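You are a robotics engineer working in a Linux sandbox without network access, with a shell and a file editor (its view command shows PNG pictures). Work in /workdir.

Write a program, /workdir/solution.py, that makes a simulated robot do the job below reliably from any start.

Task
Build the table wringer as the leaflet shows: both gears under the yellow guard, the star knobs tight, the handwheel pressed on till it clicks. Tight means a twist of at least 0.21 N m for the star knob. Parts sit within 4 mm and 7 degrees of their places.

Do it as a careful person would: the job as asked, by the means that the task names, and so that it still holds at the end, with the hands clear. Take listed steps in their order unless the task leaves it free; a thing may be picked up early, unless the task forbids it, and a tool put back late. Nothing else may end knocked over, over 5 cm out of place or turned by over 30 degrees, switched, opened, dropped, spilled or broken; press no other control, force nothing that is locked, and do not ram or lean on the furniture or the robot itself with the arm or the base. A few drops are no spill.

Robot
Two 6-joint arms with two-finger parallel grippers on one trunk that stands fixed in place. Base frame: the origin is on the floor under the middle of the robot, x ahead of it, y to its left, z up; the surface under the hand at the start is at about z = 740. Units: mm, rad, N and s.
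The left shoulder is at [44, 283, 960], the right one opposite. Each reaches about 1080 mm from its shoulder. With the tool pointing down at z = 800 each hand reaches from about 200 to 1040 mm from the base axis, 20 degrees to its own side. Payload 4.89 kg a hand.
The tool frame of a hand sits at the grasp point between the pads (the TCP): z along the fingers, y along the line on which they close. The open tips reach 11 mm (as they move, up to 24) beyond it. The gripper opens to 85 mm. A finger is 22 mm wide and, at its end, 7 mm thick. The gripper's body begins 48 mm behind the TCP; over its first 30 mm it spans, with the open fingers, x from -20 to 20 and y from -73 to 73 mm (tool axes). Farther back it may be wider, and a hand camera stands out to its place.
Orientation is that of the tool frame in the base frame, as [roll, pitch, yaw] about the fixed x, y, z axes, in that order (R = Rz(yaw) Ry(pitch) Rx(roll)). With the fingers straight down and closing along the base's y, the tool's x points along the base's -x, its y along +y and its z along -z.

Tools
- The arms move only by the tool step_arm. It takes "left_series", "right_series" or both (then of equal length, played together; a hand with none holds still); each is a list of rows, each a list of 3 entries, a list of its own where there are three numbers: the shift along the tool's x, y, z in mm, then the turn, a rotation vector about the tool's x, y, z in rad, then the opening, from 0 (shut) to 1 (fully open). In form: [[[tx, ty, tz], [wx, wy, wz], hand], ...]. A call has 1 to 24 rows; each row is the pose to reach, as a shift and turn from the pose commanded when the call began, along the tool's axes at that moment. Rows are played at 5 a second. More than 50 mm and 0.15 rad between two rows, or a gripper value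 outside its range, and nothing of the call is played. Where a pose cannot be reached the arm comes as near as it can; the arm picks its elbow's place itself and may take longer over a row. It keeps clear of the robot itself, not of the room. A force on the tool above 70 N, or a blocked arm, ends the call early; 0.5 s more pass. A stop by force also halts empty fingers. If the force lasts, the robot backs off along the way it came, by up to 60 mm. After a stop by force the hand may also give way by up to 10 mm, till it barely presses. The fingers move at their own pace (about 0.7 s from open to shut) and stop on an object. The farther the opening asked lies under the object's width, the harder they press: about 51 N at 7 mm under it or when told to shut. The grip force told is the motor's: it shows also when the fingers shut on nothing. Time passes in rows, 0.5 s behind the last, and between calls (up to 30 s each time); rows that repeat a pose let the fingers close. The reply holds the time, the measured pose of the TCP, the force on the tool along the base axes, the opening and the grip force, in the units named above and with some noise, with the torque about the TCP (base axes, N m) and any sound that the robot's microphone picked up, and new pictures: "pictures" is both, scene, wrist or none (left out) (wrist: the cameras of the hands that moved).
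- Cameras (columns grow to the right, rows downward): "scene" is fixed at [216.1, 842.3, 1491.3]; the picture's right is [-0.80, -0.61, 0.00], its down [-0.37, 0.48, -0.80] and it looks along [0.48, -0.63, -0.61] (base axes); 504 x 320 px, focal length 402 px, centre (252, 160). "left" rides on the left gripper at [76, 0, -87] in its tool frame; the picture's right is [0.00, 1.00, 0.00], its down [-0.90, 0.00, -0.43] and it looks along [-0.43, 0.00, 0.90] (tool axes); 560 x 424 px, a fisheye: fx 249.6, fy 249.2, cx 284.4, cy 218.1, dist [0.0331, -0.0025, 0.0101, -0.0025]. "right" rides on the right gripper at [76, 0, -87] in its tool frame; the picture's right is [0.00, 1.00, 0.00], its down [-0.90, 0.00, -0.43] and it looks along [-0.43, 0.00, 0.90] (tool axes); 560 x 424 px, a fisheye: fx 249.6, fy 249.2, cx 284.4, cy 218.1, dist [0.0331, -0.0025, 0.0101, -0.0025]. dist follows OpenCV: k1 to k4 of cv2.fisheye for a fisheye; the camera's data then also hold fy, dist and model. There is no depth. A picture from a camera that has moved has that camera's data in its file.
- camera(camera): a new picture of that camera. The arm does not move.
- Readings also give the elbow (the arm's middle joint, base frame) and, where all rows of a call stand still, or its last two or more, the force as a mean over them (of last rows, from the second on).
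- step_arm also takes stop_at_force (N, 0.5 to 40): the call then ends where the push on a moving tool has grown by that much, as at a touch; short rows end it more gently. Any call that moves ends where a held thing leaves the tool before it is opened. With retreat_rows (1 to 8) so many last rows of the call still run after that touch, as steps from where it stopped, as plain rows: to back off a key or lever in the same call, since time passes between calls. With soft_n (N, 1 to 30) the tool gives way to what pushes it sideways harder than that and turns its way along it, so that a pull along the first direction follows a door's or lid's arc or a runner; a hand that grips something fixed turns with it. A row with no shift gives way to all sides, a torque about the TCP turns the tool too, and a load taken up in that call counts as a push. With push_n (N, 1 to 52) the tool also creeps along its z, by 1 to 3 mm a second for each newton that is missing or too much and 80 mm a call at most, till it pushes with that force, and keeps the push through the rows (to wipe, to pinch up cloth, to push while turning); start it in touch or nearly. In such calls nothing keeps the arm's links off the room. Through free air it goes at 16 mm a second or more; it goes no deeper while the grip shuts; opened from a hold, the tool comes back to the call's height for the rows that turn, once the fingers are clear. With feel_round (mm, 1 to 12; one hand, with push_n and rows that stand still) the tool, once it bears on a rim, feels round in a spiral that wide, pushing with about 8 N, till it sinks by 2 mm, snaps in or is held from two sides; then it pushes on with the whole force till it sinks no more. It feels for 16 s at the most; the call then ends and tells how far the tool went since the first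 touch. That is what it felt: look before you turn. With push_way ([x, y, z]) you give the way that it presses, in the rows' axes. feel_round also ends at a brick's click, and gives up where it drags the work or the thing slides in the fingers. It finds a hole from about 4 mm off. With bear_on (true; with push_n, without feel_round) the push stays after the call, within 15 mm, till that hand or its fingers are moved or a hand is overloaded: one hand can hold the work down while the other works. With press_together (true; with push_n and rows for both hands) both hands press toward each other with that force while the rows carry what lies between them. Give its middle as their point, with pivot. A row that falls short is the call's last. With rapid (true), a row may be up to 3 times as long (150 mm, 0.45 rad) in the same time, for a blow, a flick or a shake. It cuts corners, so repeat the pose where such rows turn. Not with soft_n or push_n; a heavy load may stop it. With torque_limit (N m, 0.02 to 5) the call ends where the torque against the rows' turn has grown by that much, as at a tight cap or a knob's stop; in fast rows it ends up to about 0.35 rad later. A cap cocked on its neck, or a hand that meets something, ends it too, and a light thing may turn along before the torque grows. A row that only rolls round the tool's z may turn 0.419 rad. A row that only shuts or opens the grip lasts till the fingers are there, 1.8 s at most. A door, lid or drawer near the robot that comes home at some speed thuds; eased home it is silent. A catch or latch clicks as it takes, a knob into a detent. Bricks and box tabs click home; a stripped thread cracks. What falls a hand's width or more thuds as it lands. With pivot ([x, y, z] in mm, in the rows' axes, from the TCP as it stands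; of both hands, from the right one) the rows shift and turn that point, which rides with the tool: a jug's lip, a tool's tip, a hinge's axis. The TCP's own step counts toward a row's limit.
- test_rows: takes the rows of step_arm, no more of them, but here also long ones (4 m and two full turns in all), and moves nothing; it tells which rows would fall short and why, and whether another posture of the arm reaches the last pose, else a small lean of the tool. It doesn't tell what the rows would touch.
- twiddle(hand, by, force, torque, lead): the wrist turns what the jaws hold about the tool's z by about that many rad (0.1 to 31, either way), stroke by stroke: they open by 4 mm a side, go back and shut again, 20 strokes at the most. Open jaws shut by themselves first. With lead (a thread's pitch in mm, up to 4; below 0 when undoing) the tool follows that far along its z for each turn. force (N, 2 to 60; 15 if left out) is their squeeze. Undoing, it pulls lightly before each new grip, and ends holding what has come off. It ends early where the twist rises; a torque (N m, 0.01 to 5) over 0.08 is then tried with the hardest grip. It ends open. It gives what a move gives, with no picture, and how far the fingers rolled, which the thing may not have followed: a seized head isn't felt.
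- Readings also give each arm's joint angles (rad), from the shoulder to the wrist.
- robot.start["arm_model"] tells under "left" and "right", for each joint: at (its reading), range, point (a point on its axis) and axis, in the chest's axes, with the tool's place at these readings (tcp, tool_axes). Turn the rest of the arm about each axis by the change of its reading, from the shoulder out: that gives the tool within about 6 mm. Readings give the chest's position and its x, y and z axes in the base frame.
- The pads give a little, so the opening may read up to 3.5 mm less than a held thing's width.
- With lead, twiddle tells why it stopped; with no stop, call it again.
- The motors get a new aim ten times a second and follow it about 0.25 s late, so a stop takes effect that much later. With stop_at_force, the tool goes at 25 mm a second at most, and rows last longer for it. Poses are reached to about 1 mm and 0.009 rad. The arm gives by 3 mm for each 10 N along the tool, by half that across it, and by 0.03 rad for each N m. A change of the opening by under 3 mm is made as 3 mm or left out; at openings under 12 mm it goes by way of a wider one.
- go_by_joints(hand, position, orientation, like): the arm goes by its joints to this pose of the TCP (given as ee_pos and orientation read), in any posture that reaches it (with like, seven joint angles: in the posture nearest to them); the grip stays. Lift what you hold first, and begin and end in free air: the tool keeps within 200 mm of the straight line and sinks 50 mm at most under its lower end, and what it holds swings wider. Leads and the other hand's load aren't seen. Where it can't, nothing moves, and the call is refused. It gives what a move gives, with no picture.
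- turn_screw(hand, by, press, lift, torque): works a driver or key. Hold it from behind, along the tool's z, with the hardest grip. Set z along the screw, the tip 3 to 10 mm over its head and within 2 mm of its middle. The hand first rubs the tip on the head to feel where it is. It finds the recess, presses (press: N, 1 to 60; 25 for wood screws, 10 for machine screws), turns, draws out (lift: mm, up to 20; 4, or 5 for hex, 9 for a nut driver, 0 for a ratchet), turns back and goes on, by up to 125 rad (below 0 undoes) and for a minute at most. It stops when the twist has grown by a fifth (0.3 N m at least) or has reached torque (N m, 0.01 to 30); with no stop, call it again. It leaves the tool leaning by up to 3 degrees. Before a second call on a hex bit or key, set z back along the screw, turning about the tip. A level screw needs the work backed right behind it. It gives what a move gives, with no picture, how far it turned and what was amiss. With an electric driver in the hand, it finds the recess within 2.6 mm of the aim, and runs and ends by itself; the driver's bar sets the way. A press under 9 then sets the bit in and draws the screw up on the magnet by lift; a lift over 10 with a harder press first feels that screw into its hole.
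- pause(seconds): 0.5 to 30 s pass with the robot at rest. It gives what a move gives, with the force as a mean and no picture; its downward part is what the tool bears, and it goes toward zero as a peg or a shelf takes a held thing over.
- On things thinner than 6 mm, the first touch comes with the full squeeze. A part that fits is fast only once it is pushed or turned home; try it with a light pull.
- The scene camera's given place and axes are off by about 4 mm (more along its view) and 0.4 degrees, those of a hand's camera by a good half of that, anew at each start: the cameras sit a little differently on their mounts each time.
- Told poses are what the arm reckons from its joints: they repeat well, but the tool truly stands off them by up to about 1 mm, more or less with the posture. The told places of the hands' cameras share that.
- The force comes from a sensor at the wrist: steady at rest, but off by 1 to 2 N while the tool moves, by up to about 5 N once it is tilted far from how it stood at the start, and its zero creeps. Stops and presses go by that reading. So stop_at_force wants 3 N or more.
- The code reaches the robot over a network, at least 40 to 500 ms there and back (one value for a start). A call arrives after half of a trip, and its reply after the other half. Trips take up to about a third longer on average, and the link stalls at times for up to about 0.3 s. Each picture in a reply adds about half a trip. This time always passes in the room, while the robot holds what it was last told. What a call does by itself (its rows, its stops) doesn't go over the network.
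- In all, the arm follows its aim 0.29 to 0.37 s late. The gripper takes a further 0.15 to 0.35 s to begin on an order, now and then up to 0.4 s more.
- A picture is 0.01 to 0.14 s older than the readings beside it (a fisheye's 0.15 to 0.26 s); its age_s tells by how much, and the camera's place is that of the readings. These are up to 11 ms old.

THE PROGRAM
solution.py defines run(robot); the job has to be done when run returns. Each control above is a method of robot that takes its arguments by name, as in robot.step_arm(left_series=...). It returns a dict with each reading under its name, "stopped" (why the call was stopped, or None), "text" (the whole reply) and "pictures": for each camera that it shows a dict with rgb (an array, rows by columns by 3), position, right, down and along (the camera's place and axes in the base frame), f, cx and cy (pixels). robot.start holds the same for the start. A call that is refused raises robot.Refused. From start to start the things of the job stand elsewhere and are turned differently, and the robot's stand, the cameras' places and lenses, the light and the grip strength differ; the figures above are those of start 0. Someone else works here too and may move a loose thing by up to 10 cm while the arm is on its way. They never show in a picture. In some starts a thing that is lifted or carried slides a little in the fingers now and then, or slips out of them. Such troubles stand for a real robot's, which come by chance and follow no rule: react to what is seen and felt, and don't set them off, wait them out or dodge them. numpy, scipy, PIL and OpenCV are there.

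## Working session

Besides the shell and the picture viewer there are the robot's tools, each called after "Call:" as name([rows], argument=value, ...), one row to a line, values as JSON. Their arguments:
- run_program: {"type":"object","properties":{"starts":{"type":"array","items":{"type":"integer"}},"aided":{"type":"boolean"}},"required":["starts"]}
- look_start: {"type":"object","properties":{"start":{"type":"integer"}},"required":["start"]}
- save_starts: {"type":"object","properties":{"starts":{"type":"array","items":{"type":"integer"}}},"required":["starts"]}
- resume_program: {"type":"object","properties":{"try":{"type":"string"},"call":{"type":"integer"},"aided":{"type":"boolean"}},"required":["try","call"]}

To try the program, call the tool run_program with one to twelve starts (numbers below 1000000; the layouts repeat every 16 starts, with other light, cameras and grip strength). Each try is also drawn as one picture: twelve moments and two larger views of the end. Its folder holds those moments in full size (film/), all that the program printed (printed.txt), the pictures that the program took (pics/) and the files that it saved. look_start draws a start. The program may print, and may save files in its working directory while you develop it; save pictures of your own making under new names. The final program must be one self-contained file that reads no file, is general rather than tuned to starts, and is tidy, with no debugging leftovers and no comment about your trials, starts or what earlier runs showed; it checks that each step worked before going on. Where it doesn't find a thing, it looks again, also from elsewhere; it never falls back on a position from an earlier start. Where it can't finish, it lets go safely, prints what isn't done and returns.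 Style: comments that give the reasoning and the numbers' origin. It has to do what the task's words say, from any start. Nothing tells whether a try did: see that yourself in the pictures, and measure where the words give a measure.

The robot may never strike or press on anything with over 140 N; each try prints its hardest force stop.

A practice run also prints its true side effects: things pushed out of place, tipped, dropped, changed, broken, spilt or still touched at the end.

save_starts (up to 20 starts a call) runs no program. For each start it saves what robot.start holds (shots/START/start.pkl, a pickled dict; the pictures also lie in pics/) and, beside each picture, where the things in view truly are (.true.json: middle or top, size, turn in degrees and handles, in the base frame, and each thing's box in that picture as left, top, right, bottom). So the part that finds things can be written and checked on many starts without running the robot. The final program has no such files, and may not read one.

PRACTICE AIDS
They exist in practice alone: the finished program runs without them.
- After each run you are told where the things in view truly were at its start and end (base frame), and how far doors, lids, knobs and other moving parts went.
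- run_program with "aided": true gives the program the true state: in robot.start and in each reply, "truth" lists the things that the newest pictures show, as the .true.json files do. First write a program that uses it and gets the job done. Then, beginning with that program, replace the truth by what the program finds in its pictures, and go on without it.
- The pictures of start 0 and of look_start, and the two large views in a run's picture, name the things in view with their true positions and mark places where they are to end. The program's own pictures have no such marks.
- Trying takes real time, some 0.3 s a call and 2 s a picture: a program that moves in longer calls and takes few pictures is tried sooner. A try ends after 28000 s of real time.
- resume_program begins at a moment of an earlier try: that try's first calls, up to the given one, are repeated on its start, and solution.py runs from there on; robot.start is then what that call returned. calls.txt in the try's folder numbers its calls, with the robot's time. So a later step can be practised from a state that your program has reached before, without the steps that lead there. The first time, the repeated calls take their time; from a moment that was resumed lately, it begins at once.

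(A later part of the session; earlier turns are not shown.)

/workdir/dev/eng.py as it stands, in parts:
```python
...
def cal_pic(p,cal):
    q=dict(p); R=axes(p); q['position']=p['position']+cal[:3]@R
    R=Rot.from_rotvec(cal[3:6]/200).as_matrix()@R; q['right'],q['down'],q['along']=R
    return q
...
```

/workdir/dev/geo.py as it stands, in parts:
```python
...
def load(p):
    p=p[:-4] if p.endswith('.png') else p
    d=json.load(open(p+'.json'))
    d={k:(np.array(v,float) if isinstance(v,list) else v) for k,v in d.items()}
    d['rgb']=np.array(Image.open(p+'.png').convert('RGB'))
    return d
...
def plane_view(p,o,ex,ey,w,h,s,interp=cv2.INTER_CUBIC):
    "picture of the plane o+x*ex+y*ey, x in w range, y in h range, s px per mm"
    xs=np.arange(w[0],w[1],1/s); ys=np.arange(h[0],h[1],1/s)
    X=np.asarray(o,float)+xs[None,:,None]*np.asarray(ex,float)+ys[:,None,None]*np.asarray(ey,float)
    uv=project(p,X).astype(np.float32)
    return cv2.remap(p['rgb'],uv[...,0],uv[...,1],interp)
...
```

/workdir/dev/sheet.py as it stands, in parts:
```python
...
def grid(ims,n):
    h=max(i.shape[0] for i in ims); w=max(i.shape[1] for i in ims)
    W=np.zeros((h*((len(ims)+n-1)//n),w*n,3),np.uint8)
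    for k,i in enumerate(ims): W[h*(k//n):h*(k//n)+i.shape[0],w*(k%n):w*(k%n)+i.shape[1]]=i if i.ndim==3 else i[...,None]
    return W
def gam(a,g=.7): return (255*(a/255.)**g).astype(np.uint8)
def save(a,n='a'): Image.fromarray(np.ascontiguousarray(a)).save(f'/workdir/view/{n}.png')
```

```bash
cd /workdir; cat dev/geo.py dev/sheet.py dev/eng.py dev/models.py
```

```text
import numpy as np, json, cv2
from PIL import Image
def load(p):
    p=p[:-4] if p.endswith('.png') else p
    d=json.load(open(p+'.json'))
    d={k:(np.array(v,float) if isinstance(v,list) else v) for k,v in d.items()}
    d['rgb']=np.array(Image.open(p+'.png').convert('RGB'))
    return d
def axes(p):
    R=np.array([p['right'],p['down'],p['along']],float)
    u,s,v=np.linalg.svd(R); return u@v
def project(p,X):
    X=np.asarray(X,float); c=(X-p['position'])@axes(p).T
    if 'dist' in p:
        r=np.hypot(c[...,0],c[...,1])+1e-9; t=np.arctan2(r,c[...,2]); k=p['dist']; t2=t*t
        td=t*(1+t2*(k[0]+t2*(k[1]+t2*(k[2]+t2*k[3]))))
        return np.stack([p['cx']+p['f']*td*c[...,0]/r,p['cy']+p['fy']*td*c[...,1]/r],-1)
    return np.stack([p['cx']+p['f']*c[...,0]/c[...,2],p['cy']+p['f']*c[...,1]/c[...,2]],-1)
def ray(p,uv):
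    uv=np.asarray(uv,float)
    x=(uv[...,0]-p['cx'])/p['f']; y=(uv[...,1]-p['cy'])/p.get('fy',p['f'])
    if 'dist' in p:
        td=np.hypot(x,y)+1e-12; t=td.copy(); k=p['dist']
        for _ in range(8):
            t2=t*t
            t=t-(t*(1+t2*(k[0]+t2*(k[1]+t2*(k[2]+t2*k[3]))))-td)/(1+t2*(3*k[0]+t2*(5*k[1]+t2*(7*k[2]+t2*9*k[3]))))
        c=np.stack([np.sin(t)*x/td,np.sin(t)*y/td,np.cos(t)],-1)
    else:
        c=np.stack([x,y,np.ones_like(x)],-1); c/=np.linalg.norm(c,axis=-1,keepdims=True)
    return c@axes(p)
def hit(p,uv,z):
    d=ray(p,uv); return p['position']+d*((z-p['position'][2])/d[...,2])[...,None]
def plane_view(p,o,ex,ey,w,h,s,interp=cv2.INTER_CUBIC):
    "picture of the plane o+x*ex+y*ey, x in w range, y in h range, s px per mm"
    xs=np.arange(w[0],w[1],1/s); ys=np.arange(h[0],h[1],1/s)
    X=np.asarray(o,float)+xs[None,:,None]*np.asarray(ex,float)+ys[:,None,None]*np.asarray(ey,float)
    uv=project(p,X).astype(np.float32)
    return cv2.remap(p['rgb'],uv[...,0],uv[...,1],interp)
def tri(obs):
    A=np.zeros((3,3));b=np.zeros(3)
    for p,uv in obs:
        d=ray(p,uv);M=np.eye(3)-np.outer(d,d);A+=M;b+=M@p['position']
    return np.linalg.solve(A,b)
import sys,glob; sys.path.insert(0,'dev')
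from geo import *
def survey():
    fs=sorted(glob.glob('/workdir/runs/005_start13/pics/*.png'))[3:]
    ns=[l.split()[0] for l in open('/workdir/runs/005_start13/printed.txt')]
    return list(zip(ns,fs))
def crop(p,c,r,z,rot=True):
    "zoomed crop round pixel c"
    M=np.array([[z,0,z*(r-c[0])],[0,z,z*(r-c[1])]],float)
    a=cv2.warpAffine(p['rgb'],M,(int(2*r*z),int(2*r*z)),flags=cv2.INTER_LANCZOS4)
    return a[::-1,::-1] if rot else a
def grid(ims,n):
    h=max(i.shape[0] for i in ims); w=max(i.shape[1] for i in ims)
    W=np.zeros((h*((len(ims)+n-1)//n),w*n,3),np.uint8)
    for k,i in enumerate(ims): W[h*(k//n):h*(k//n)+i.shape[0],w*(k%n):w*(k%n)+i.shape[1]]=i if i.ndim==3 else i[...,None]
    return W
def gam(a,g=.7): return (255*(a/255.)**g).astype(np.uint8)
def save(a,n='a'): Image.fromarray(np.ascontiguousarray(a)).save(f'/workdir/view/{n}.png')
import sys; sys.path.insert(0,'/workdir/dev')
from sheet import *
from xlib import *
from scipy.optimize import least_squares
AX={'z':[0,1,2],'x':[2,0,1],'y':[1,2,0]}   # where (u,v,w) go: x:(w,u,v); y:(v,w,u)
def prism(o,lo,hi,axis='z',kind='solid'):
    o=np.array(o,float); k=len(o)
    if np.sum(o[:,0]*np.roll(o[:,1],-1)-o[:,1]*np.roll(o[:,0],-1))<0: o=o[::-1]
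    V=np.vstack([np.c_[o,np.full(k,lo)],np.c_[o,np.full(k,hi)]])
    e=np.roll(o,-1,0)-o; N=np.c_[e[:,1],-e[:,0],np.zeros(k)]; N/=np.linalg.norm(N,axis=1)[:,None]
    N=np.vstack([N,[0,0,-1],[0,0,1]]); D=np.r_[(N[:k]*V[:k]).sum(1),-lo,hi]
    E=[]
    for i in range(k):
        j=(i+1)%k
        if kind=='top': E.append((k+i,k+j,k+1,k+1))
        elif kind=='bottom': E.append((i,j,k,k))
        else: E+=[(i,j,i,k),(k+i,k+j,i,k+1),(j,k+j,i,j)]
    return dict(V=V[:,AX[axis]],N=N[:,AX[axis]],D=D,E=np.array(E),kind=kind)
def box(x0,x1,y0,y1,z0,z1):
    return prism([(x0,y0),(x1,y0),(x1,y1),(x0,y1)],z0,z1)
def cbox(x,y,a,b,z0,z1): return box(x-a/2,x+a/2,y-b/2,y+b/2,z0,z1)
def rod(u,v,r,lo,hi,axis='z',kind='solid'):
    n=16 if r<7 else 32; a=np.arange(n)*2*np.pi/n; r=r*(1+(np.pi/n)**2/4)
    return prism(np.c_[u+r*np.cos(a),v+r*np.sin(a)],lo,hi,axis,kind)
class Shape:
    def __init__(s,pieces,step=2.):
        s.solids=[p for p in pieces if p['kind']=='solid']
        s.V=np.vstack([p['V'] for p in pieces]); off=0; I=[];J=[];t=[];A=[];B=[];K=[]
        for k,p in enumerate(pieces):
            for i,j,a,b in p['E']:
                n=max(1,int(round(np.linalg.norm(p['V'][i]-p['V'][j])/step)))
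                I+=[i+off]*n;J+=[j+off]*n;t+=list((np.arange(n)+.5)/n);A+=[p['N'][a]]*n;B+=[p['N'][b]]*n;K+=[(k,a==b,p['kind']!='solid')]*n
            off+=len(p['V'])
        I,J,t,A,B,K=map(np.array,(I,J,t,A,B,K))
        P=s.V[I]+(s.V[J]-s.V[I])*t[:,None]; T=s.V[J]-s.V[I]; T/=np.linalg.norm(T,axis=1)[:,None]
        sharp=((A*B).sum(1)<.85)|(K[:,1]>0)
        C=np.cross(T,A); cnt=sum(s.inside(P+.3*(np.cos(a)*A+np.sin(a)*C)).astype(int) for a in (np.arange(8)+.5)*np.pi/4)
        keep=(K[:,2]>0)|np.where(sharp,(cnt!=4)&(cnt<8),cnt<8)
        s.I,s.J,s.t,s.A,s.B,s.P,s.T,s.sharp,s.K=[a[keep] for a in (I,J,t,A,B,P,T,sharp,K[:,0])]
    def inside(s,X):
        r=np.zeros(len(X),bool)
        for p in s.solids: r|=(X@p['N'].T<p['D']).all(1)
        return r
    def hides(s,X,c):
        r=np.zeros(len(X),bool)
        for p in s.solids:
            a=X@p['N'].T-(p['D']-.15); b=p['N']@c-(p['D']-.15)
            with np.errstate(divide='ignore',invalid='ignore'): t=a/(a-b)
            lo=np.where((a>0)&(b<=0),t,0).max(1); hi=np.where((a<=0)&(b>0),t,1).min(1)
            r|=~((a>0)&(b>0)).any(1)&(lo<hi)
        return r
    def visible(s,c):
        d=c-s.P; a=(d*s.A).sum(1)>0; b=(d*s.B).sum(1)>0
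        k=np.flatnonzero(np.where(s.sharp,a|b,a!=b))
        return k[~s.hides(s.P[k],c)]
def cal_pic(p,cal):
    q=dict(p); R=axes(p); q['position']=p['position']+cal[:3]@R
    R=Rot.from_rotvec(cal[3:6]/200).as_matrix()@R; q['right'],q['down'],q['along']=R
    return q
def valid(p,uv):
    u,v=uv[:,0],uv[:,1]
    ok=(u>6)&(u<553)&(v>6)&(v<415)&(np.hypot(u-p['cx'],v-p['cy'])<280)
    du=np.abs(u-p['cx'])
    return ok&~((v>250)&(du>68)&(v>250+(du-110)*.8))&(v<365)
def search(p,uv,n,reach):
    if 'sm' not in p: p['sm']=cv2.GaussianBlur(p['rgb'].astype(np.float32),(0,0),.7)
    s=np.arange(-reach-1,reach+1.01,.5); t=n[:,::-1]*[1,-1]
    g=0
    for k in (-1,0,1):
        m=(uv[:,None]+s[None,:,None]*n[:,None]+k*t[:,None]).astype(np.float32)
        g=g+cv2.remap(p['sm'],m[...,0],m[...,1],cv2.INTER_CUBIC)/3
    d=g[:,2:]-g[:,:-2]; lum=d.mean(2,keepdims=True); G=np.sqrt((lum[...,0]**2)+3*((d-lum)**2).sum(2)); s=s[1:-1]
    pk=(G[:,1:-1]>=G[:,2:])&(G[:,1:-1]>G[:,:-2])
    sc=np.where(pk,np.minimum(G[:,1:-1],40)**.5*np.exp(-.5*(s[1:-1]/reach*1.3)**2),0); k=sc.argmax(1)+1; r=np.arange(len(k))
    a,b,c=G[r,k-1],G[r,k],G[r,k+1]
    off=s[k]+.5*np.clip(.5*(a-c)/np.minimum(a-2*b+c,-1e-6),-.5,.5)
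    return off,np.where(sc.max(1)>0,b,0)
def place(q):
    return Rz(np.radians(q['yaw']))@Rx(np.radians(q.get('roll',0))),np.array([q['x'],q['y'],q.get('z',740.)])
def overlay(p,objs,z=3,r=None,c=None,g=.75):
    if c is None: c=project(p,place(objs[0][1])[1]+[0,0,15])
    im=np.ascontiguousarray(gam(crop(p,c,r,z,False),g))
    for fn,q in objs:
        S=Shape(fn(q),1.); R,t=place(q); k=S.visible(R.T@(p['position']-t)); uv=(project(p,S.P[k]@R.T+t)-c+r)*z
        for u,v in uv.round().astype(int):
            if 0<=u<im.shape[1]-1 and 0<=v<im.shape[0]-1: im[v:v+2,u:u+1]=(255,0,255)
    return im[::-1,::-1]
def joint_fit(objs,free,pics,cals,freecal=False,reaches=(6,4,3,2,1.5,1.5),maxd=330,perpic=0,verbose=True):
    """objs: [(fn,q)], free: list of key lists; pics: [(side,pic)]"""
    keys=[(i,k) for i,f in enumerate(free) for k in f]; sides=list(cals)
    nx=len(keys)+(12 if freecal else 0)
    for reach in reaches:
        Sh=[Shape(fn(q),1.5) for fn,q in objs]; W=[]; dW={}
        def world(i,q):
            V=np.vstack([p['V'] for p in objs[i][0](q)]); S=Sh[i]; R,t=place(q)
            return (V[S.I]+(V[S.J]-V[S.I])*S.t[:,None])@R.T+t
        W=[world(i,o[1]) for i,o in enumerate(objs)]
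        for j,(i,k) in enumerate(keys): q=dict(objs[i][1]); q[k]+=.01; dW[j]=(world(i,q)-W[i])/.01
        Js=[];rs=[];ws=[];tag=[]
        for ip,(side,p0) in enumerate(pics):
            p=cal_pic(p0,cals[side]); search(p0,np.zeros((1,2)),np.ones((1,2)),1); p['sm']=p0['sm']
            for i,(fn,q) in enumerate(objs):
                if not free[i] and not freecal: continue
                R,t=place(q); S=Sh[i]
                if np.linalg.norm(S.V@R.T+t-p['position'],axis=1).min()>maxd: continue
                k=S.visible(R.T@(p['position']-t)); X=W[i][k]; uv=project(p,X)
                ok=valid(p,uv)&(np.linalg.norm(X-p['position'],axis=1)<maxd)&(X[:,2]>740.5)
                for i2,(f2,q2) in enumerate(objs):
                    if i2!=i and ok.any(): R2,t2=place(q2); ok[ok]=~Sh[i2].hides((X[ok]-t2)@R2,R2.T@(p['position']-t2))
                k,X,uv=k[ok],X[ok],uv[ok]
                if len(k)<5: continue
                tn=project(p,X+S.T[k]@R.T*.5)-uv; L=np.linalg.norm(tn,axis=1); n=tn[:,::-1]*[1,-1]/L[:,None]
                off,G=search(p,uv,n,reach); J=np.zeros((len(k),nx))
                for j,(i2,_) in enumerate(keys):
                    if i2==i: J[:,j]=((project(p,X+dW[j][k]*.01)-uv)*n).sum(1)/.01
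                if freecal:
                    for a in range(6):
                        J[:,len(keys)+6*sides.index(side)+a]=((project(cal_pic(p0,cals[side]+np.eye(6)[a]*.01),X)-uv)*n).sum(1)/.01
                Js.append(J);rs.append(off);ws.append(np.clip((G-2)/15,0,1)*np.minimum(1,L*3));tag.append(np.full(len(k),ip))
        J=np.vstack(Js);r=np.concatenate(rs);w0=np.concatenate(ws);tag=np.concatenate(tag); x=np.zeros(nx)
        for _ in range(10):
            e=r-J@x; w=w0/(1+(e/(reach*.25))**2)
            H=(J*w[:,None]).T@J+np.eye(nx)*.5; x=np.linalg.solve(H,(J*w[:,None]).T@r)
        for j,(i,k) in enumerate(keys): objs[i][1][k]+=x[j]
        if freecal:
            for a,sd in enumerate(sides): cals[sd]+=x[len(keys)+6*a:][:6]
    if verbose:
        sd=np.sqrt(np.diag(np.linalg.inv(H)))
        print('med',np.median(np.abs(e[w0>.5])).round(3),'n',(w0>.5).sum())
        for i in range(len(objs)): 
            if free[i]: print(objs[i][0].__name__,' '.join(f'{k}={objs[i][1][k]:.2f}'+(f'(±{sd[j]:.1f})' if sd[j]>.15 else '') for j,(i2,k) in enumerate(keys) if i2==i))
        if freecal: print({k:v.round(2).tolist() for k,v in cals.items()})
from eng import *
def frame(q):
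    g=type('G',(),q); L=[box(g.b0,g.b1,-g.bw,g.bw,0,g.bt)]
    for s in (-1,1):
        x=s*g.px
        L.append(cbox(x,0,g.pa,2*g.py-g.pb,g.bt,g.sill))
        for t in (-1,1):
            L.append(cbox(x,t*g.py,g.pa,g.pb,g.bt,g.ph))
            L.append(rod(x,t*g.sy,g.sr,g.ph,g.sh) if s*t<0 else rod(x,t*g.sy,g.dr,g.ph,g.dh))
            y=g.py+g.pb/2
            L.append(prism([(t*y,g.bt),(t*g.gy,g.bt),(t*y,g.gh)],x-g.gt/2,x+g.gt/2,'x'))
            L.append(rod(s*g.lx,t*g.ly,g.lr,g.bt,g.lh)); L.append(rod(s*g.lx,t*g.ly,g.nr,g.lh,g.nh))
            L.append(cbox(s*g.rx,t*g.ry,g.rl,g.rt,g.bt,g.rh))
        L.append(cbox(s*g.ex,0,g.rt,g.el,g.bt,g.rh))
        L.append(box(g.k0+g.kt,g.k1,s*g.kw,s*(g.kw-g.kt),g.bt,g.kh))
    L.append(box(g.k0,g.k0+g.kt,-g.kw,g.kw,g.bt,g.kh))
    return L
FR=dict(x=851.8,y=-39.,yaw=-87.,b0=-165.,b1=135.,bw=80.,bt=12.,px=116.,py=22.,pa=14.,pb=16.,sill=26.,ph=150.,sy=22.,sr=3.,sh=175.,dr=3.,dh=165.,gy=55.,gh=50.,gt=8.,lx=80.,ly=63.,lr=6.,lh=72.,nr=2.5,nh=80.,rx=50.,ry=31.,rl=30.,rt=3.,rh=16.,ex=98.,el=30.,k0=-158.,k1=-123.,kw=30.,kt=3.,kh=42.)
def bronze(q):
    g=type('G',(),q); L=[box(-g.fi,g.fi,-g.cy,g.cy,0,g.fh),box(-g.vx,g.vx,-g.cy,g.cy,g.fh,g.ch)]
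    for s in(-1,1):
        L+=[box(s*g.fi,s*g.fo,-g.fl,g.fl,0,g.fh),prism([(s*g.cy,g.ch),(s*g.vy,g.ch),(s*g.cy,g.vh)],-g.vx,g.vx,'x')]
    return L
BR=dict(x=829.,y=245.,yaw=141.,fi=8.,fo=12.,fl=18.,fh=11.,cy=12.,ch=14.,vx=7.,vy=6.,vh=20.)
def black(q):
    g=type('G',(),q); L=[box(-g.fi,g.fi,-g.cy,g.cy,g.ch,g.fh),rod(0,0,g.r,g.fh,g.h)]
    for s in(-1,1):
        L+=[box(s*g.fi,s*g.fo,-g.fl,g.fl,g.f0,g.fh),prism([(s*g.cy,g.ch),(s*g.vy,g.ch),(s*g.cy,0)],-g.vx,g.vx,'x')]
    return L
BK=dict(x=723.,y=-444.,yaw=1.,fi=8.,fo=12.,fl=18.,fh=19.,f0=8.,cy=12.,ch=6.,vx=7.,vy=6.,r=4.,h=29.)
def spring(q):
    g=type('G',(),q); return [rod(0,0,g.r,0,g.h),rod(0,0,g.ri,0,g.h,kind='top')]
SP=dict(x=687.,y=231.,yaw=0.,r=8.5,ri=5.,h=20.)
def knob(q):
    g=type('G',(),q); a=np.arange(48)*np.pi/24; r=g.r+g.a*np.cos(6*a)
    return [prism(np.c_[r*np.cos(a),r*np.sin(a)],0,g.h,kind='edges'),rod(0,0,g.r-g.a-.3,0,g.h-.1) | dict(E=np.zeros((0,4),int)),rod(0,0,g.ri,0,g.h,kind='top')]
KN=dict(x=641.,y=531.,yaw=71.,r=14.5,a=1.5,h=19.,ri=3.)
def roller(q):
    g=type('G',(),q); L=[rod(0,0,g.r,-g.l,g.l,'x'),rod(0,0,g.cr,-g.cl,g.cl,'x'),rod(0,0,g.jr,-g.jl,g.jl,'x'),rod(0,0,g.nr,g.g1,-g.jl,'x'),rod(0,0,g.gr,g.g0,g.g1,'x')]
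    if 'sr' in q: L+=[rod(0,0,g.sr,g.jl,g.sl,'x'),rod(0,0,g.er,g.sl,g.el,'x')]
    return L
BL=dict(x=632.,y=-4.,z=766.,yaw=-91.,r=18.,l=100.,cr=15.,cl=107.,jr=12.,jl=122.,nr=4.,g1=-133.,g0=-145.,gr=18.)
CR=dict(BL,x=695.,y=-5.,sr=8.,sl=133.,er=4.5,el=150.)
def guard(q):
    g=type('G',(),q); return [box(-g.a,-g.a+g.t,-g.b,g.b,0,g.h-g.t),box(-g.a+g.t,g.a,-g.b,-g.b+g.t,0,g.h-g.t),box(-g.a+g.t,g.a,g.b-g.t,g.b,0,g.h-g.t),box(-g.a,g.a,-g.b,g.b,g.h-g.t,g.h)]
GU=dict(x=972.,y=160.,yaw=-6.,a=12.,b=26.,h=89.,t=2.)
def pan(q):
    g=type('G',(),q); L=[box(-g.a,g.a,-g.b,g.b,0,g.t)]
    for s in(-1,1): L+=[box(-g.a,g.a,s*g.b,s*(g.b-g.t),g.t,g.h),box(s*g.a,s*(g.a-g.t),-g.b+g.t,g.b-g.t,g.t,g.h)]
    return L
PA=dict(x=938.,y=333.,yaw=-14.,a=95.,b=28.,h=16.,t=1.5)
def bar(q):
    g=type('G',(),q); return [box(-g.a,g.a,-g.b,g.b,0,g.h)]+[rod(s*g.hx,t*g.hy,g.r,0,g.h,kind='top') for s in(-1,1) for t in(-1,1)]
BA=dict(x=828.,y=489.,yaw=-161.,a=126.,b=29.,h=12.,hx=115.,hy=21.,r=3.5)
def board(q):
    g=type('G',(),q); return [box(-g.a,g.a,-g.b,g.b,0,g.h)]+[rod(s*g.hx,g.hy,g.r,0,g.h,kind='top') for s in(-1,1)]
BO=dict(x=937.,y=-295.,z=752.,yaw=3.,a=100.,b=29.,h=8.,hx=80.,hy=0.,r=3.2)
BO2=dict(BO,x=941.,y=-385.)
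def wheel(q):
    g=type('G',(),q); e=np.zeros((0,4),int)
    return [rod(0,0,g.r,-g.t,g.t,'x','edges'),rod(0,0,g.ri,-g.t,g.t,'x','top'),rod(0,0,g.ri,-g.t,g.t,'x','bottom'),rod(0,0,g.r-.3,-g.t+.1,g.t-.1,'x')|dict(E=e),rod(0,0,g.hr,g.h0,g.h1,'x'),rod(0,0,g.br,g.h0,g.h1,'x','bottom'),rod(g.gy,g.gz,g.gr,g.t,g.gl,'x')]
WH=dict(x=693.,y=-262.,z=793.,yaw=-90.,r=45.,ri=36.,t=6.,hr=12.,h0=-15.,h1=6.5,br=4.5,gy=38.,gz=0.,gr=7.,gl=38.)
```

```bash
cd /workdir; cat dev/e1.py; ls runs/007_start13/pics | head -80; cat > dev/t6.py <<'E'
from sheet import *
fs=['084_right','087_right','091_right','094_right','097_right','099_right']
save(grid([gam(load('/workdir/runs/007_start13/pics/'+f)['rgb']) for f in fs],3),'a')
fs=['103_right','108_left','115_left','117_left','120_left','123_left']
save(grid([gam(load('/workdir/runs/007_start13/pics/'+f)['rgb']) for f in fs],3),'b')
E
cd dev; python t6.py
```

```text
def err(a,p,R): return np.r_[a.p-p,1000*Rot.from_matrix(a.R@R.T).as_rotvec()].round(1)
def run(robot):
    L,Rr=Arm(robot,'left'),Arm(robot,'right')
    for p,R in [([830,100,950],DOWN),([800,0,960],Ry(-.4)@DOWN@Rz(1.2)),([700,350,800],DOWN@Rz(-1))]:
        p=np.array(p,float); L.go([p[0],p[1],980],R)
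        o=L.go(p,R,pictures='wrist'); print('first',err(L,p,R),o['t'])
        o=robot.camera(camera='left'); print('cam',list(o.keys()))
        o=robot.pause(seconds=1); L.read(o); print('pause',err(L,p,R),o['t']); L.pic()
        for i in range(5):
            o=L.go(p,R); print(i,err(L,p,R),L.f,o['t'])
        for i in range(6):
            L.call([[[.25,0,0],[0,0,0],1]]); print('step',(R.T@(L.p-p)).round(2),err(L,p,R)[3:])
        for i in range(4):
            L.call([[[0,0,0],[0,0,.002],1]]); print('turn',(R.T@(L.p-p)).round(2),err(L,p,R)[3:])
        L.go([p[0],p[1],980],R)
    # look at the left gripper with the right camera
    Rr.go([560,-300,1000],DOWN)
    L.go([600,60,1010],DOWN@Rz(-np.pi/2))
    R=Rz(np.pi/2)@Ry(-1.0)@DOWN
    Rr.go([600,-90,1100],R,log=True)
    for g in (1,60/85,24/85,0):
        L.shut(g); print(g,L.open,L.o['left_gripper_force'],L.o['t']); robot.pause(seconds=.5); Rr.pic()
    L.go([600,60,1010],DOWN@Rz(np.pi/2*.02),log=True); Rr.pic()
    L.go([600,60,1010],DOWN@Rz(np.pi/2),log=True); Rr.pic()
    L.shut(1);L.go([600,60,1010],DOWN@Rz(0),log=True); Rr.pic()
    for g in (.9,.8,.7,.68,.66,.62,.5,.4,.3,.2,.1,0): L.shut(g); print(g,g*85,L.open,L.o['t']); L.pic() if g in(.7,.4,.3,.2,0) else 0
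    o=robot.test_rows(left_series=[[[-500,0,0],[0,0,0],1]]); print(o['text'])
000_left.json
000_left.png
000_right.json
000_right.png
000_scene.json
000_scene.png
002_left.json
002_left.png
004_left.json
004_left.png
006_left.json
006_left.png
028_left.json
028_left.png
029_left.json
029_left.png
031_left.json
031_left.png
053_left.json
053_left.png
054_left.json
054_left.png
057_left.json
057_left.png
084_right.json
084_right.png
087_right.json
087_right.png
091_right.json
091_right.png
094_right.json
094_right.png
097_right.json
097_right.png
099_right.json
099_right.png
103_right.json
103_right.png
108_left.json
108_left.png
115_left.json
115_left.png
117_left.json
117_left.png
120_left.json
120_left.png
123_left.json
123_left.png
```

View /workdir/view/a.png

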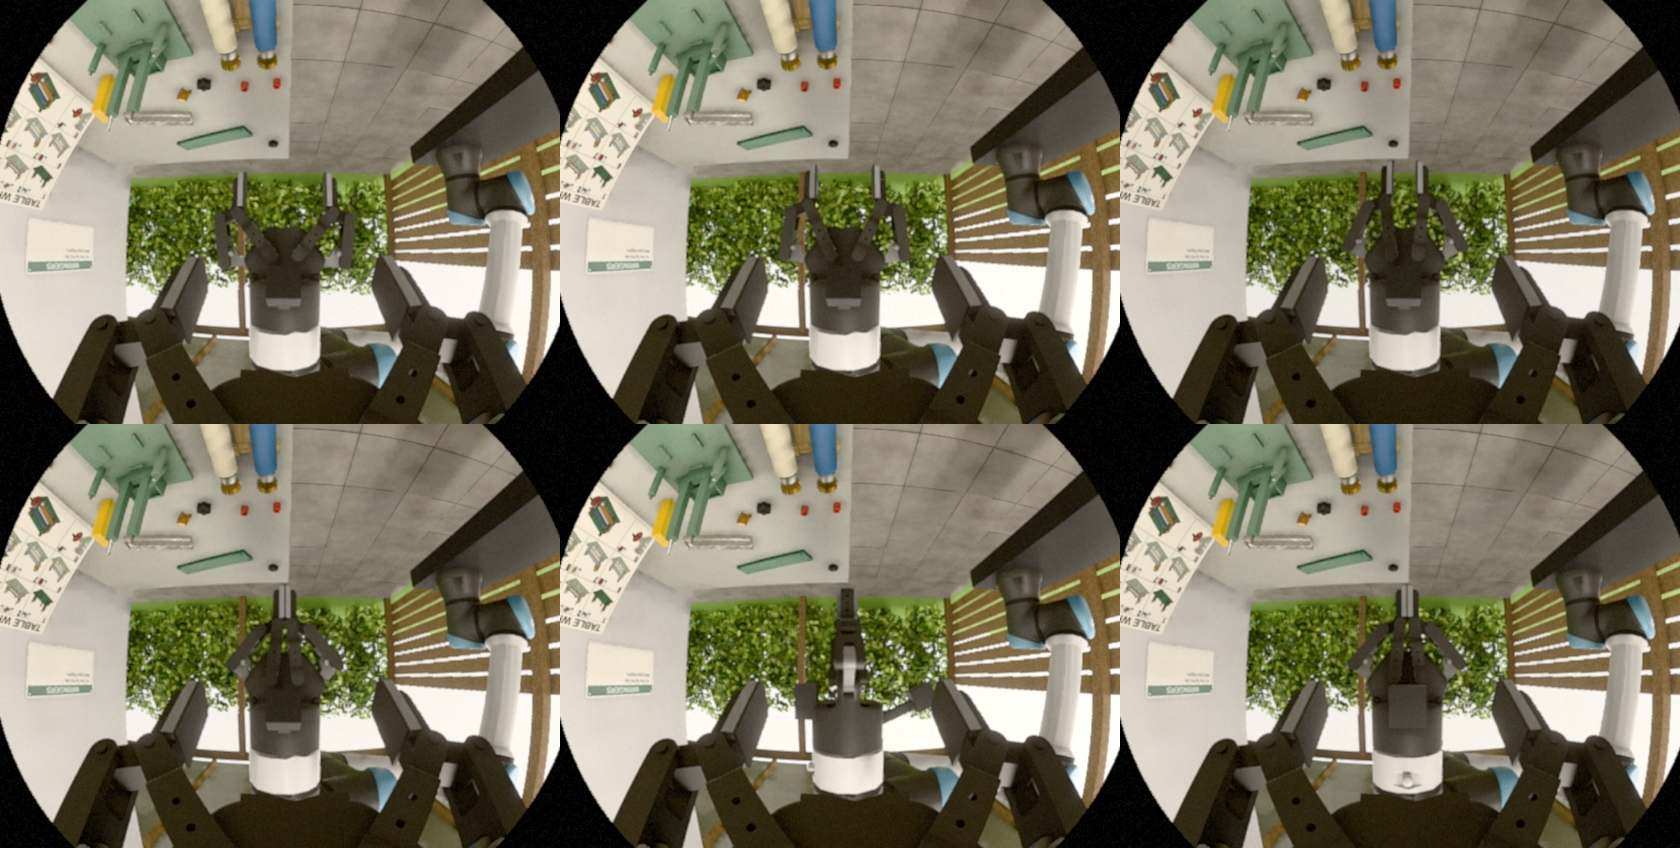

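View /workdir/view/b.png

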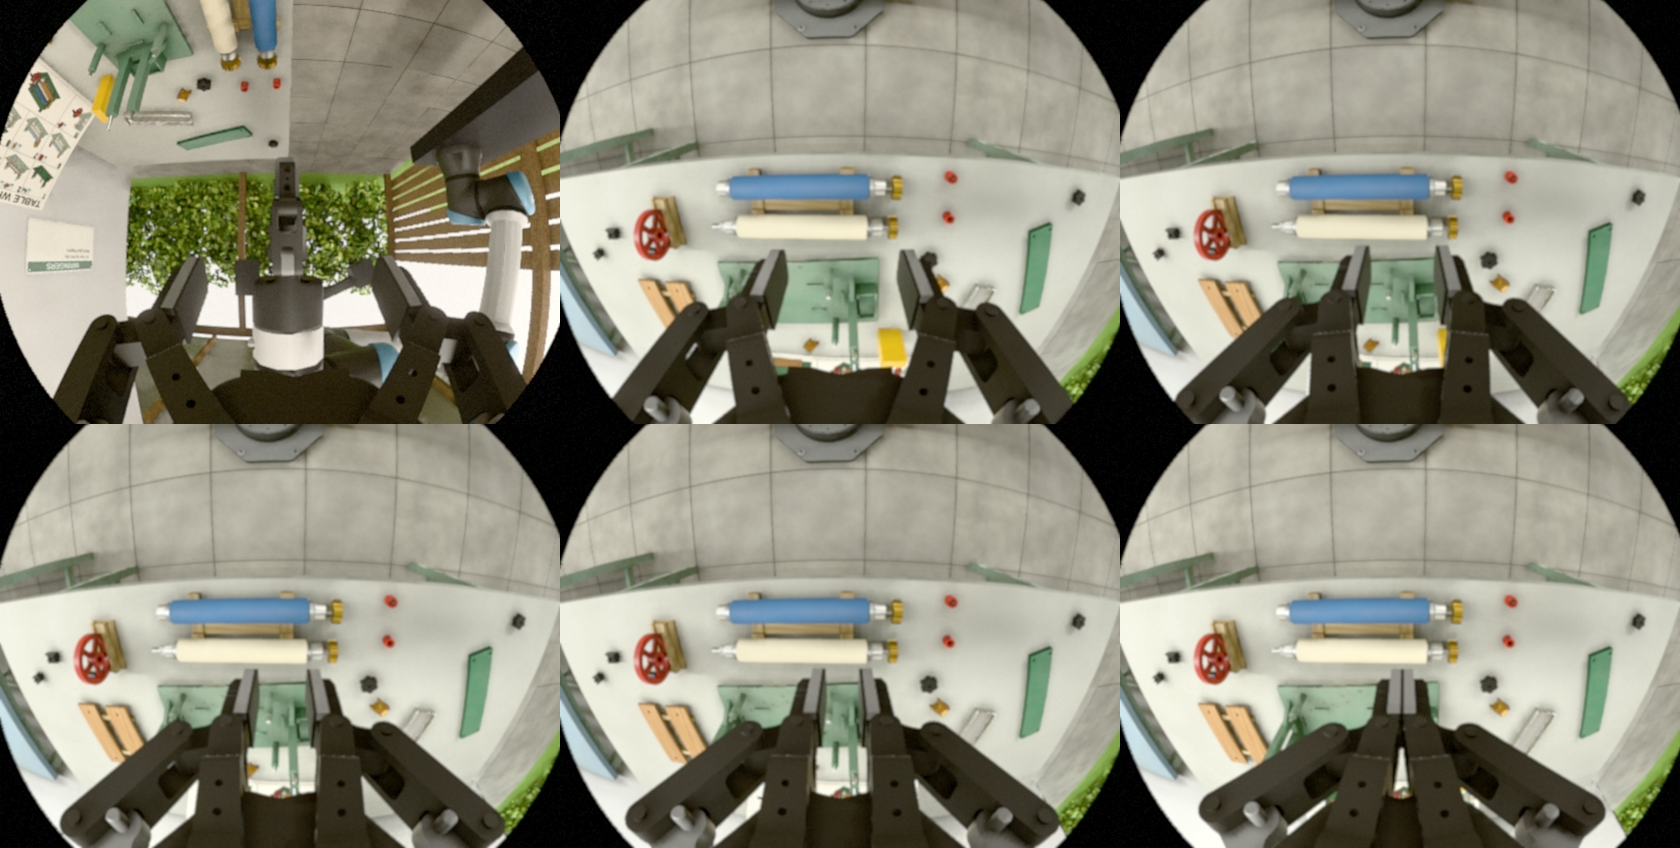

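```bash
cd /workdir/dev; cat > t6.py <<'E'
from eng import *
cal=np.array([-2.79,-1.21,0.46,0.58,-0.01,-0.78])
ims=[]
for f in ['084_right','087_right','091_right','094_right','097_right','103_right']:
    p=cal_pic(load('/workdir/runs/007_start13/pics/'+f),cal)
    s=3
    im=np.ascontiguousarray(gam(plane_view(p,[600,60,1010],[1,0,0],[0,0,-1],(-110,110),(-180,40),s),.5))
    for x in range(-100,101,20): cv2.line(im,((x+110)*s,0),((x+110)*s,im.shape[0]),(255,0,255) if x else (0,255,255),1)
    for y in range(-180,41,20): cv2.line(im,(0,(y+180)*s),(im.shape[1],(y+180)*s),(255,0,255) if y else (0,255,255),1)
    ims.append(im)
print(p['position'])
save(grid(ims,3),'a')
E
python t6.py
```

```text
[ 601.69326035 -203.40808961 1082.04609213]
```

View /workdir/view/a.png

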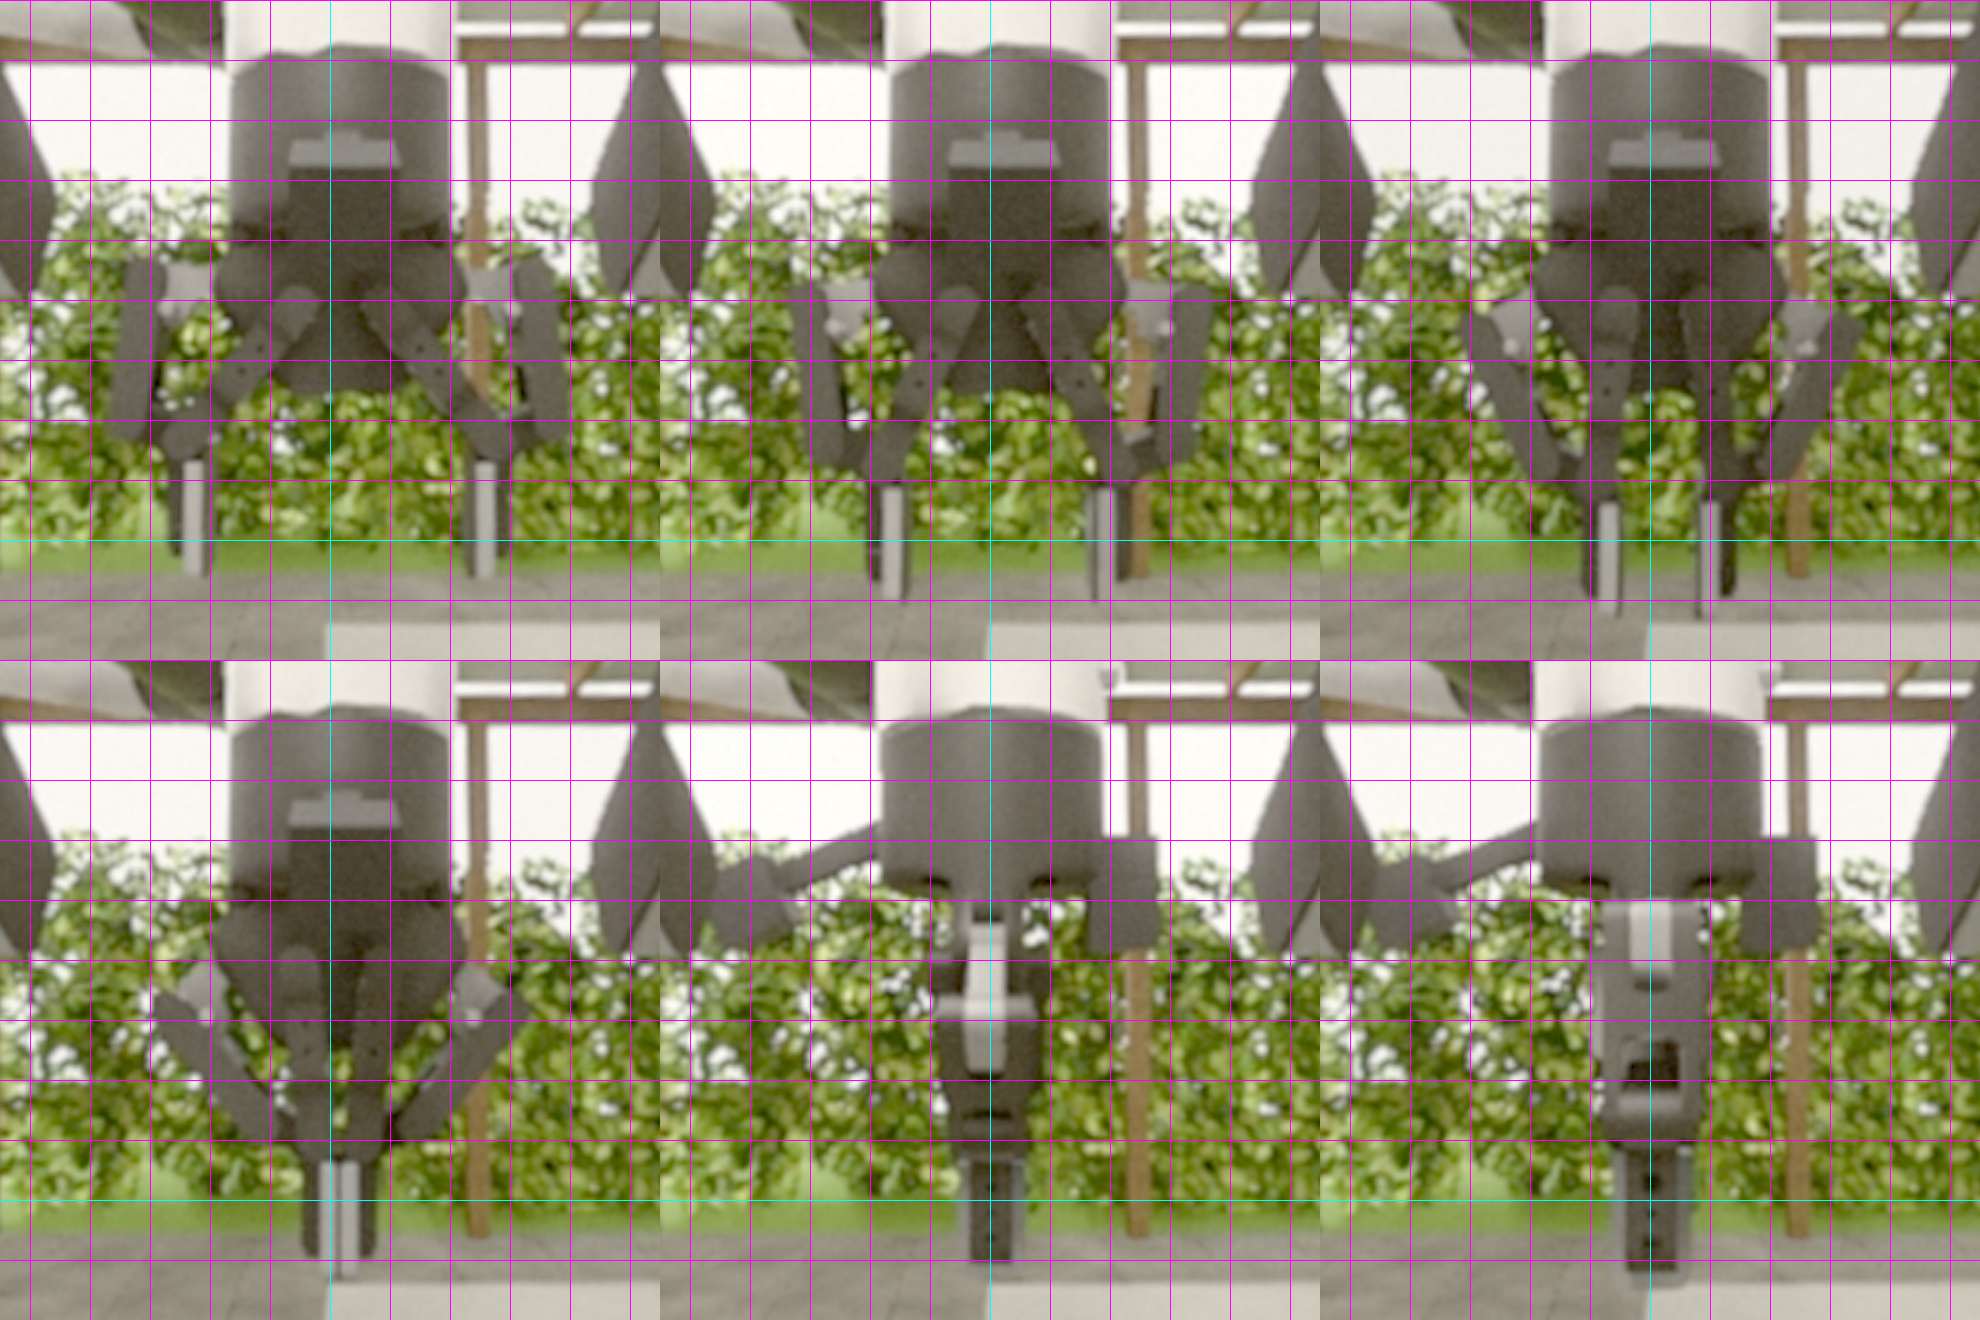

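```bash
cd /workdir; cat dev/show2.py; ls shots/0 shots/0/pics; python - <<'E'
import pickle,json,numpy as np
s=pickle.load(open('shots/0/start.pkl','rb'))
print(s.keys())
for sd in('left','right'):
    for k,v in s['arm_model'][sd].items(): print(sd,k,v)
d=json.load(open([f for f in __import__('glob').glob('shots/0/pics/*scene.true.json')][0]))
print(json.dumps(d)[:1500])
E
```

```text
import json,pickle,glob,collections
D=collections.defaultdict(list)
for s in range(16):
    T={}
    for c in ['scene','left','right']:
        for t in json.load(open(f'shots/{s}/pics/000_{c}.true.json'))['things']:
            T[(t['name'],tuple(t['centre']))]=t
    for k in sorted(T):
        t=T[k]; D[t['name']].append(f"{s}:({t['centre'][0]:.0f},{t['centre'][1]:.0f},{t['yaw']:.0f})")
for k,v in D.items(): print(k,' '.join(v)); print()
shots/0:
pics
start.pkl

shots/0/pics:
000_left.json
000_left.png
000_left.true.json
000_right.json
000_right.png
000_right.true.json
000_scene.json
000_scene.png
000_scene.true.json
dict_keys(['stopped', 'text', 't', 'left_ee_pos', 'left_orientation', 'left_contact_force', 'left_moment', 'left_opening', 'left_gripper_force', 'left_joint angles', 'left_elbow', 'right_ee_pos', 'right_orientation', 'right_contact_force', 'right_moment', 'right_opening', 'right_gripper_force', 'right_joint angles', 'right_elbow', 'chest position', 'chest axes', 'pictures', 'arm_model'])
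left at [0.11484, 0.08221, 0.0, 1.74899, 1.83137, 1.57045, 0.11502]
left range [[-2.96706, 2.96706], [-1.65806, 1.95477], [0.0, 0.0], [0.03491, 2.86234], [-1.15192, 4.76475], [-2.96706, 2.96706], [-3.05433, 3.05433]]
left point [[60.0, 420.0, 0.0], [44.2, 282.9, 0.0], [44.2, 282.9, 0.0], [93.9, 409.0, 423.6], [470.2, 365.6, 322.6], [455.6, 239.5, 322.6], [555.0, 228.0, 222.6]]
left axis [[0.0, 0.0, -1.0], [0.1146, 0.9934, 0.0], [0.0, 0.0, 0.0], [0.1146, 0.9934, 0.0], [-0.1146, -0.9934, 0.0], [0.9934, -0.1146, 0.0001], [0.0, 0.0003, 1.0]]
left slides [False, False, False, False, False, False, False]
left tcp [555.0, 227.9, 80.6]
left tool_axes [[-1.0, -0.0001, 0.0], [-0.0001, 1.0, -0.0003], [0.0, -0.0003, -1.0]]
right at [0.03962, 0.28013, 0.0, 1.6263, 1.90573, 1.56992, 0.04119]
right range [[-2.96706, 2.96706], [-1.65806, 1.95477], [0.0, 0.0], [0.03491, 2.86234], [-1.15192, 4.76475], [-2.96706, 2.96706], [-3.05433, 3.05433]]
right point [[60.0, -420.0, 0.0], [54.5, -282.1, 0.0], [54.5, -282.1, 0.0], [177.1, -408.4, 408.4], [547.0, -393.7, 279.4], [541.9, -266.8, 279.4], [641.8, -262.8, 179.3]]
right axis [[0.0, 0.0, 1.0], [-0.0396, 0.9992, 0.0], [0.0, 0.0, 0.0], [-0.0396, 0.9992, 0.0], [0.0396, -0.9992, 0.0], [-0.9992, -0.0396, 0.0005], [-0.0006, 0.0009, -1.0]]
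right slides [False, False, False, False, False, False, False]
right tcp [641.7, -262.6, 37.3]
right tool_axes [[-1.0, 0.0015, 0.0006], [0.0015, 1.0, 0.0009], [-0.0006, 0.0009, -1.0]]
{"time_s": 0.0, "things": [{"name": "wringer frame", "centre": [876.0, 39.0, 827.0], "size": [300.0, 160.0, 175.0], "yaw": -100.0, "tilt": 0, "foot_top_z": [740.0, 915.0], "box": [184, 84, 285, 180]}, {"name": "drip pan", "centre": [845.0, 375.0, 748.0], "size": [190.0, 56.0, 16.0], "yaw": 0.0, "tilt": 0, "foot_top_z": [740.0, 756.0], "box": [133, 189, 200, 235]}, {"name": "bronze bearing block", "centre": [936.0, 238.0, 750.0], "size": [24.0, 36.0, 20.0], "yaw": -153.0, "tilt": 0, "foot_top_z": [740.0, 760.0], "box": [173, 165, 185, 177]}, {"name": "black pressure block", "centre": [608.0, -162.0, 754.0], "size": [24.0, 36.0, 29.0], "yaw": -177.0, "tilt": 0, "foot_top_z": [740.0, 769.0], "box": [340, 140, 352, 151]}, {"name": "red spring", "centre": [883.0, 270.0, 750.0], "size": [18.0, 17.0, 20.0], "yaw": 54.0, "tilt": 0, "foot_top_z": [740.0, 760.0], "box": [181, 179, 188, 188]}, {"name": "bronze bearing block", "centre": [650.0, 353.0, 750.0], "size": [24.0, 36.0, 20.0], "yaw": -89.0, "tilt": 0, "foot_top_z": [740.0, 760.0], "box": [221, 234, 239, 250]}, {"name": "black pressure block", "centre": [654.0, -281.0, 754.0], "size": [24.0, 36.0, 29.0], "yaw": -84.0, "tilt": 0, "foot_top_z": [740.0, 769.0], "box": [343, 120, 357, 129]}, {"name": "red spring", "centre": [682.0, 399.0, 750.0], "size": [18.0, 17.0, 20.0], "yaw": 148.0, "tilt": 0, "foot_top_z": [740.0, 760.0], "box": [203, 241, 211, 252]}, {"name": "cream roller", "centre": [701.0, 6.0, 766.0], "size": [36.0, 36.0,
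```

```bash
cd /workdir/dev; cat > t6.py <<'E'
from sheet import *
ims=[]
for i in range(16):
    p=load(f'/workdir/shots/{i}/pics/000_left.png'); ims.append(p['rgb'][::-1,::-1][60:330,40:520])
save(grid(ims,4),'a')
E
python t6.py
```

```text
(no output)
```

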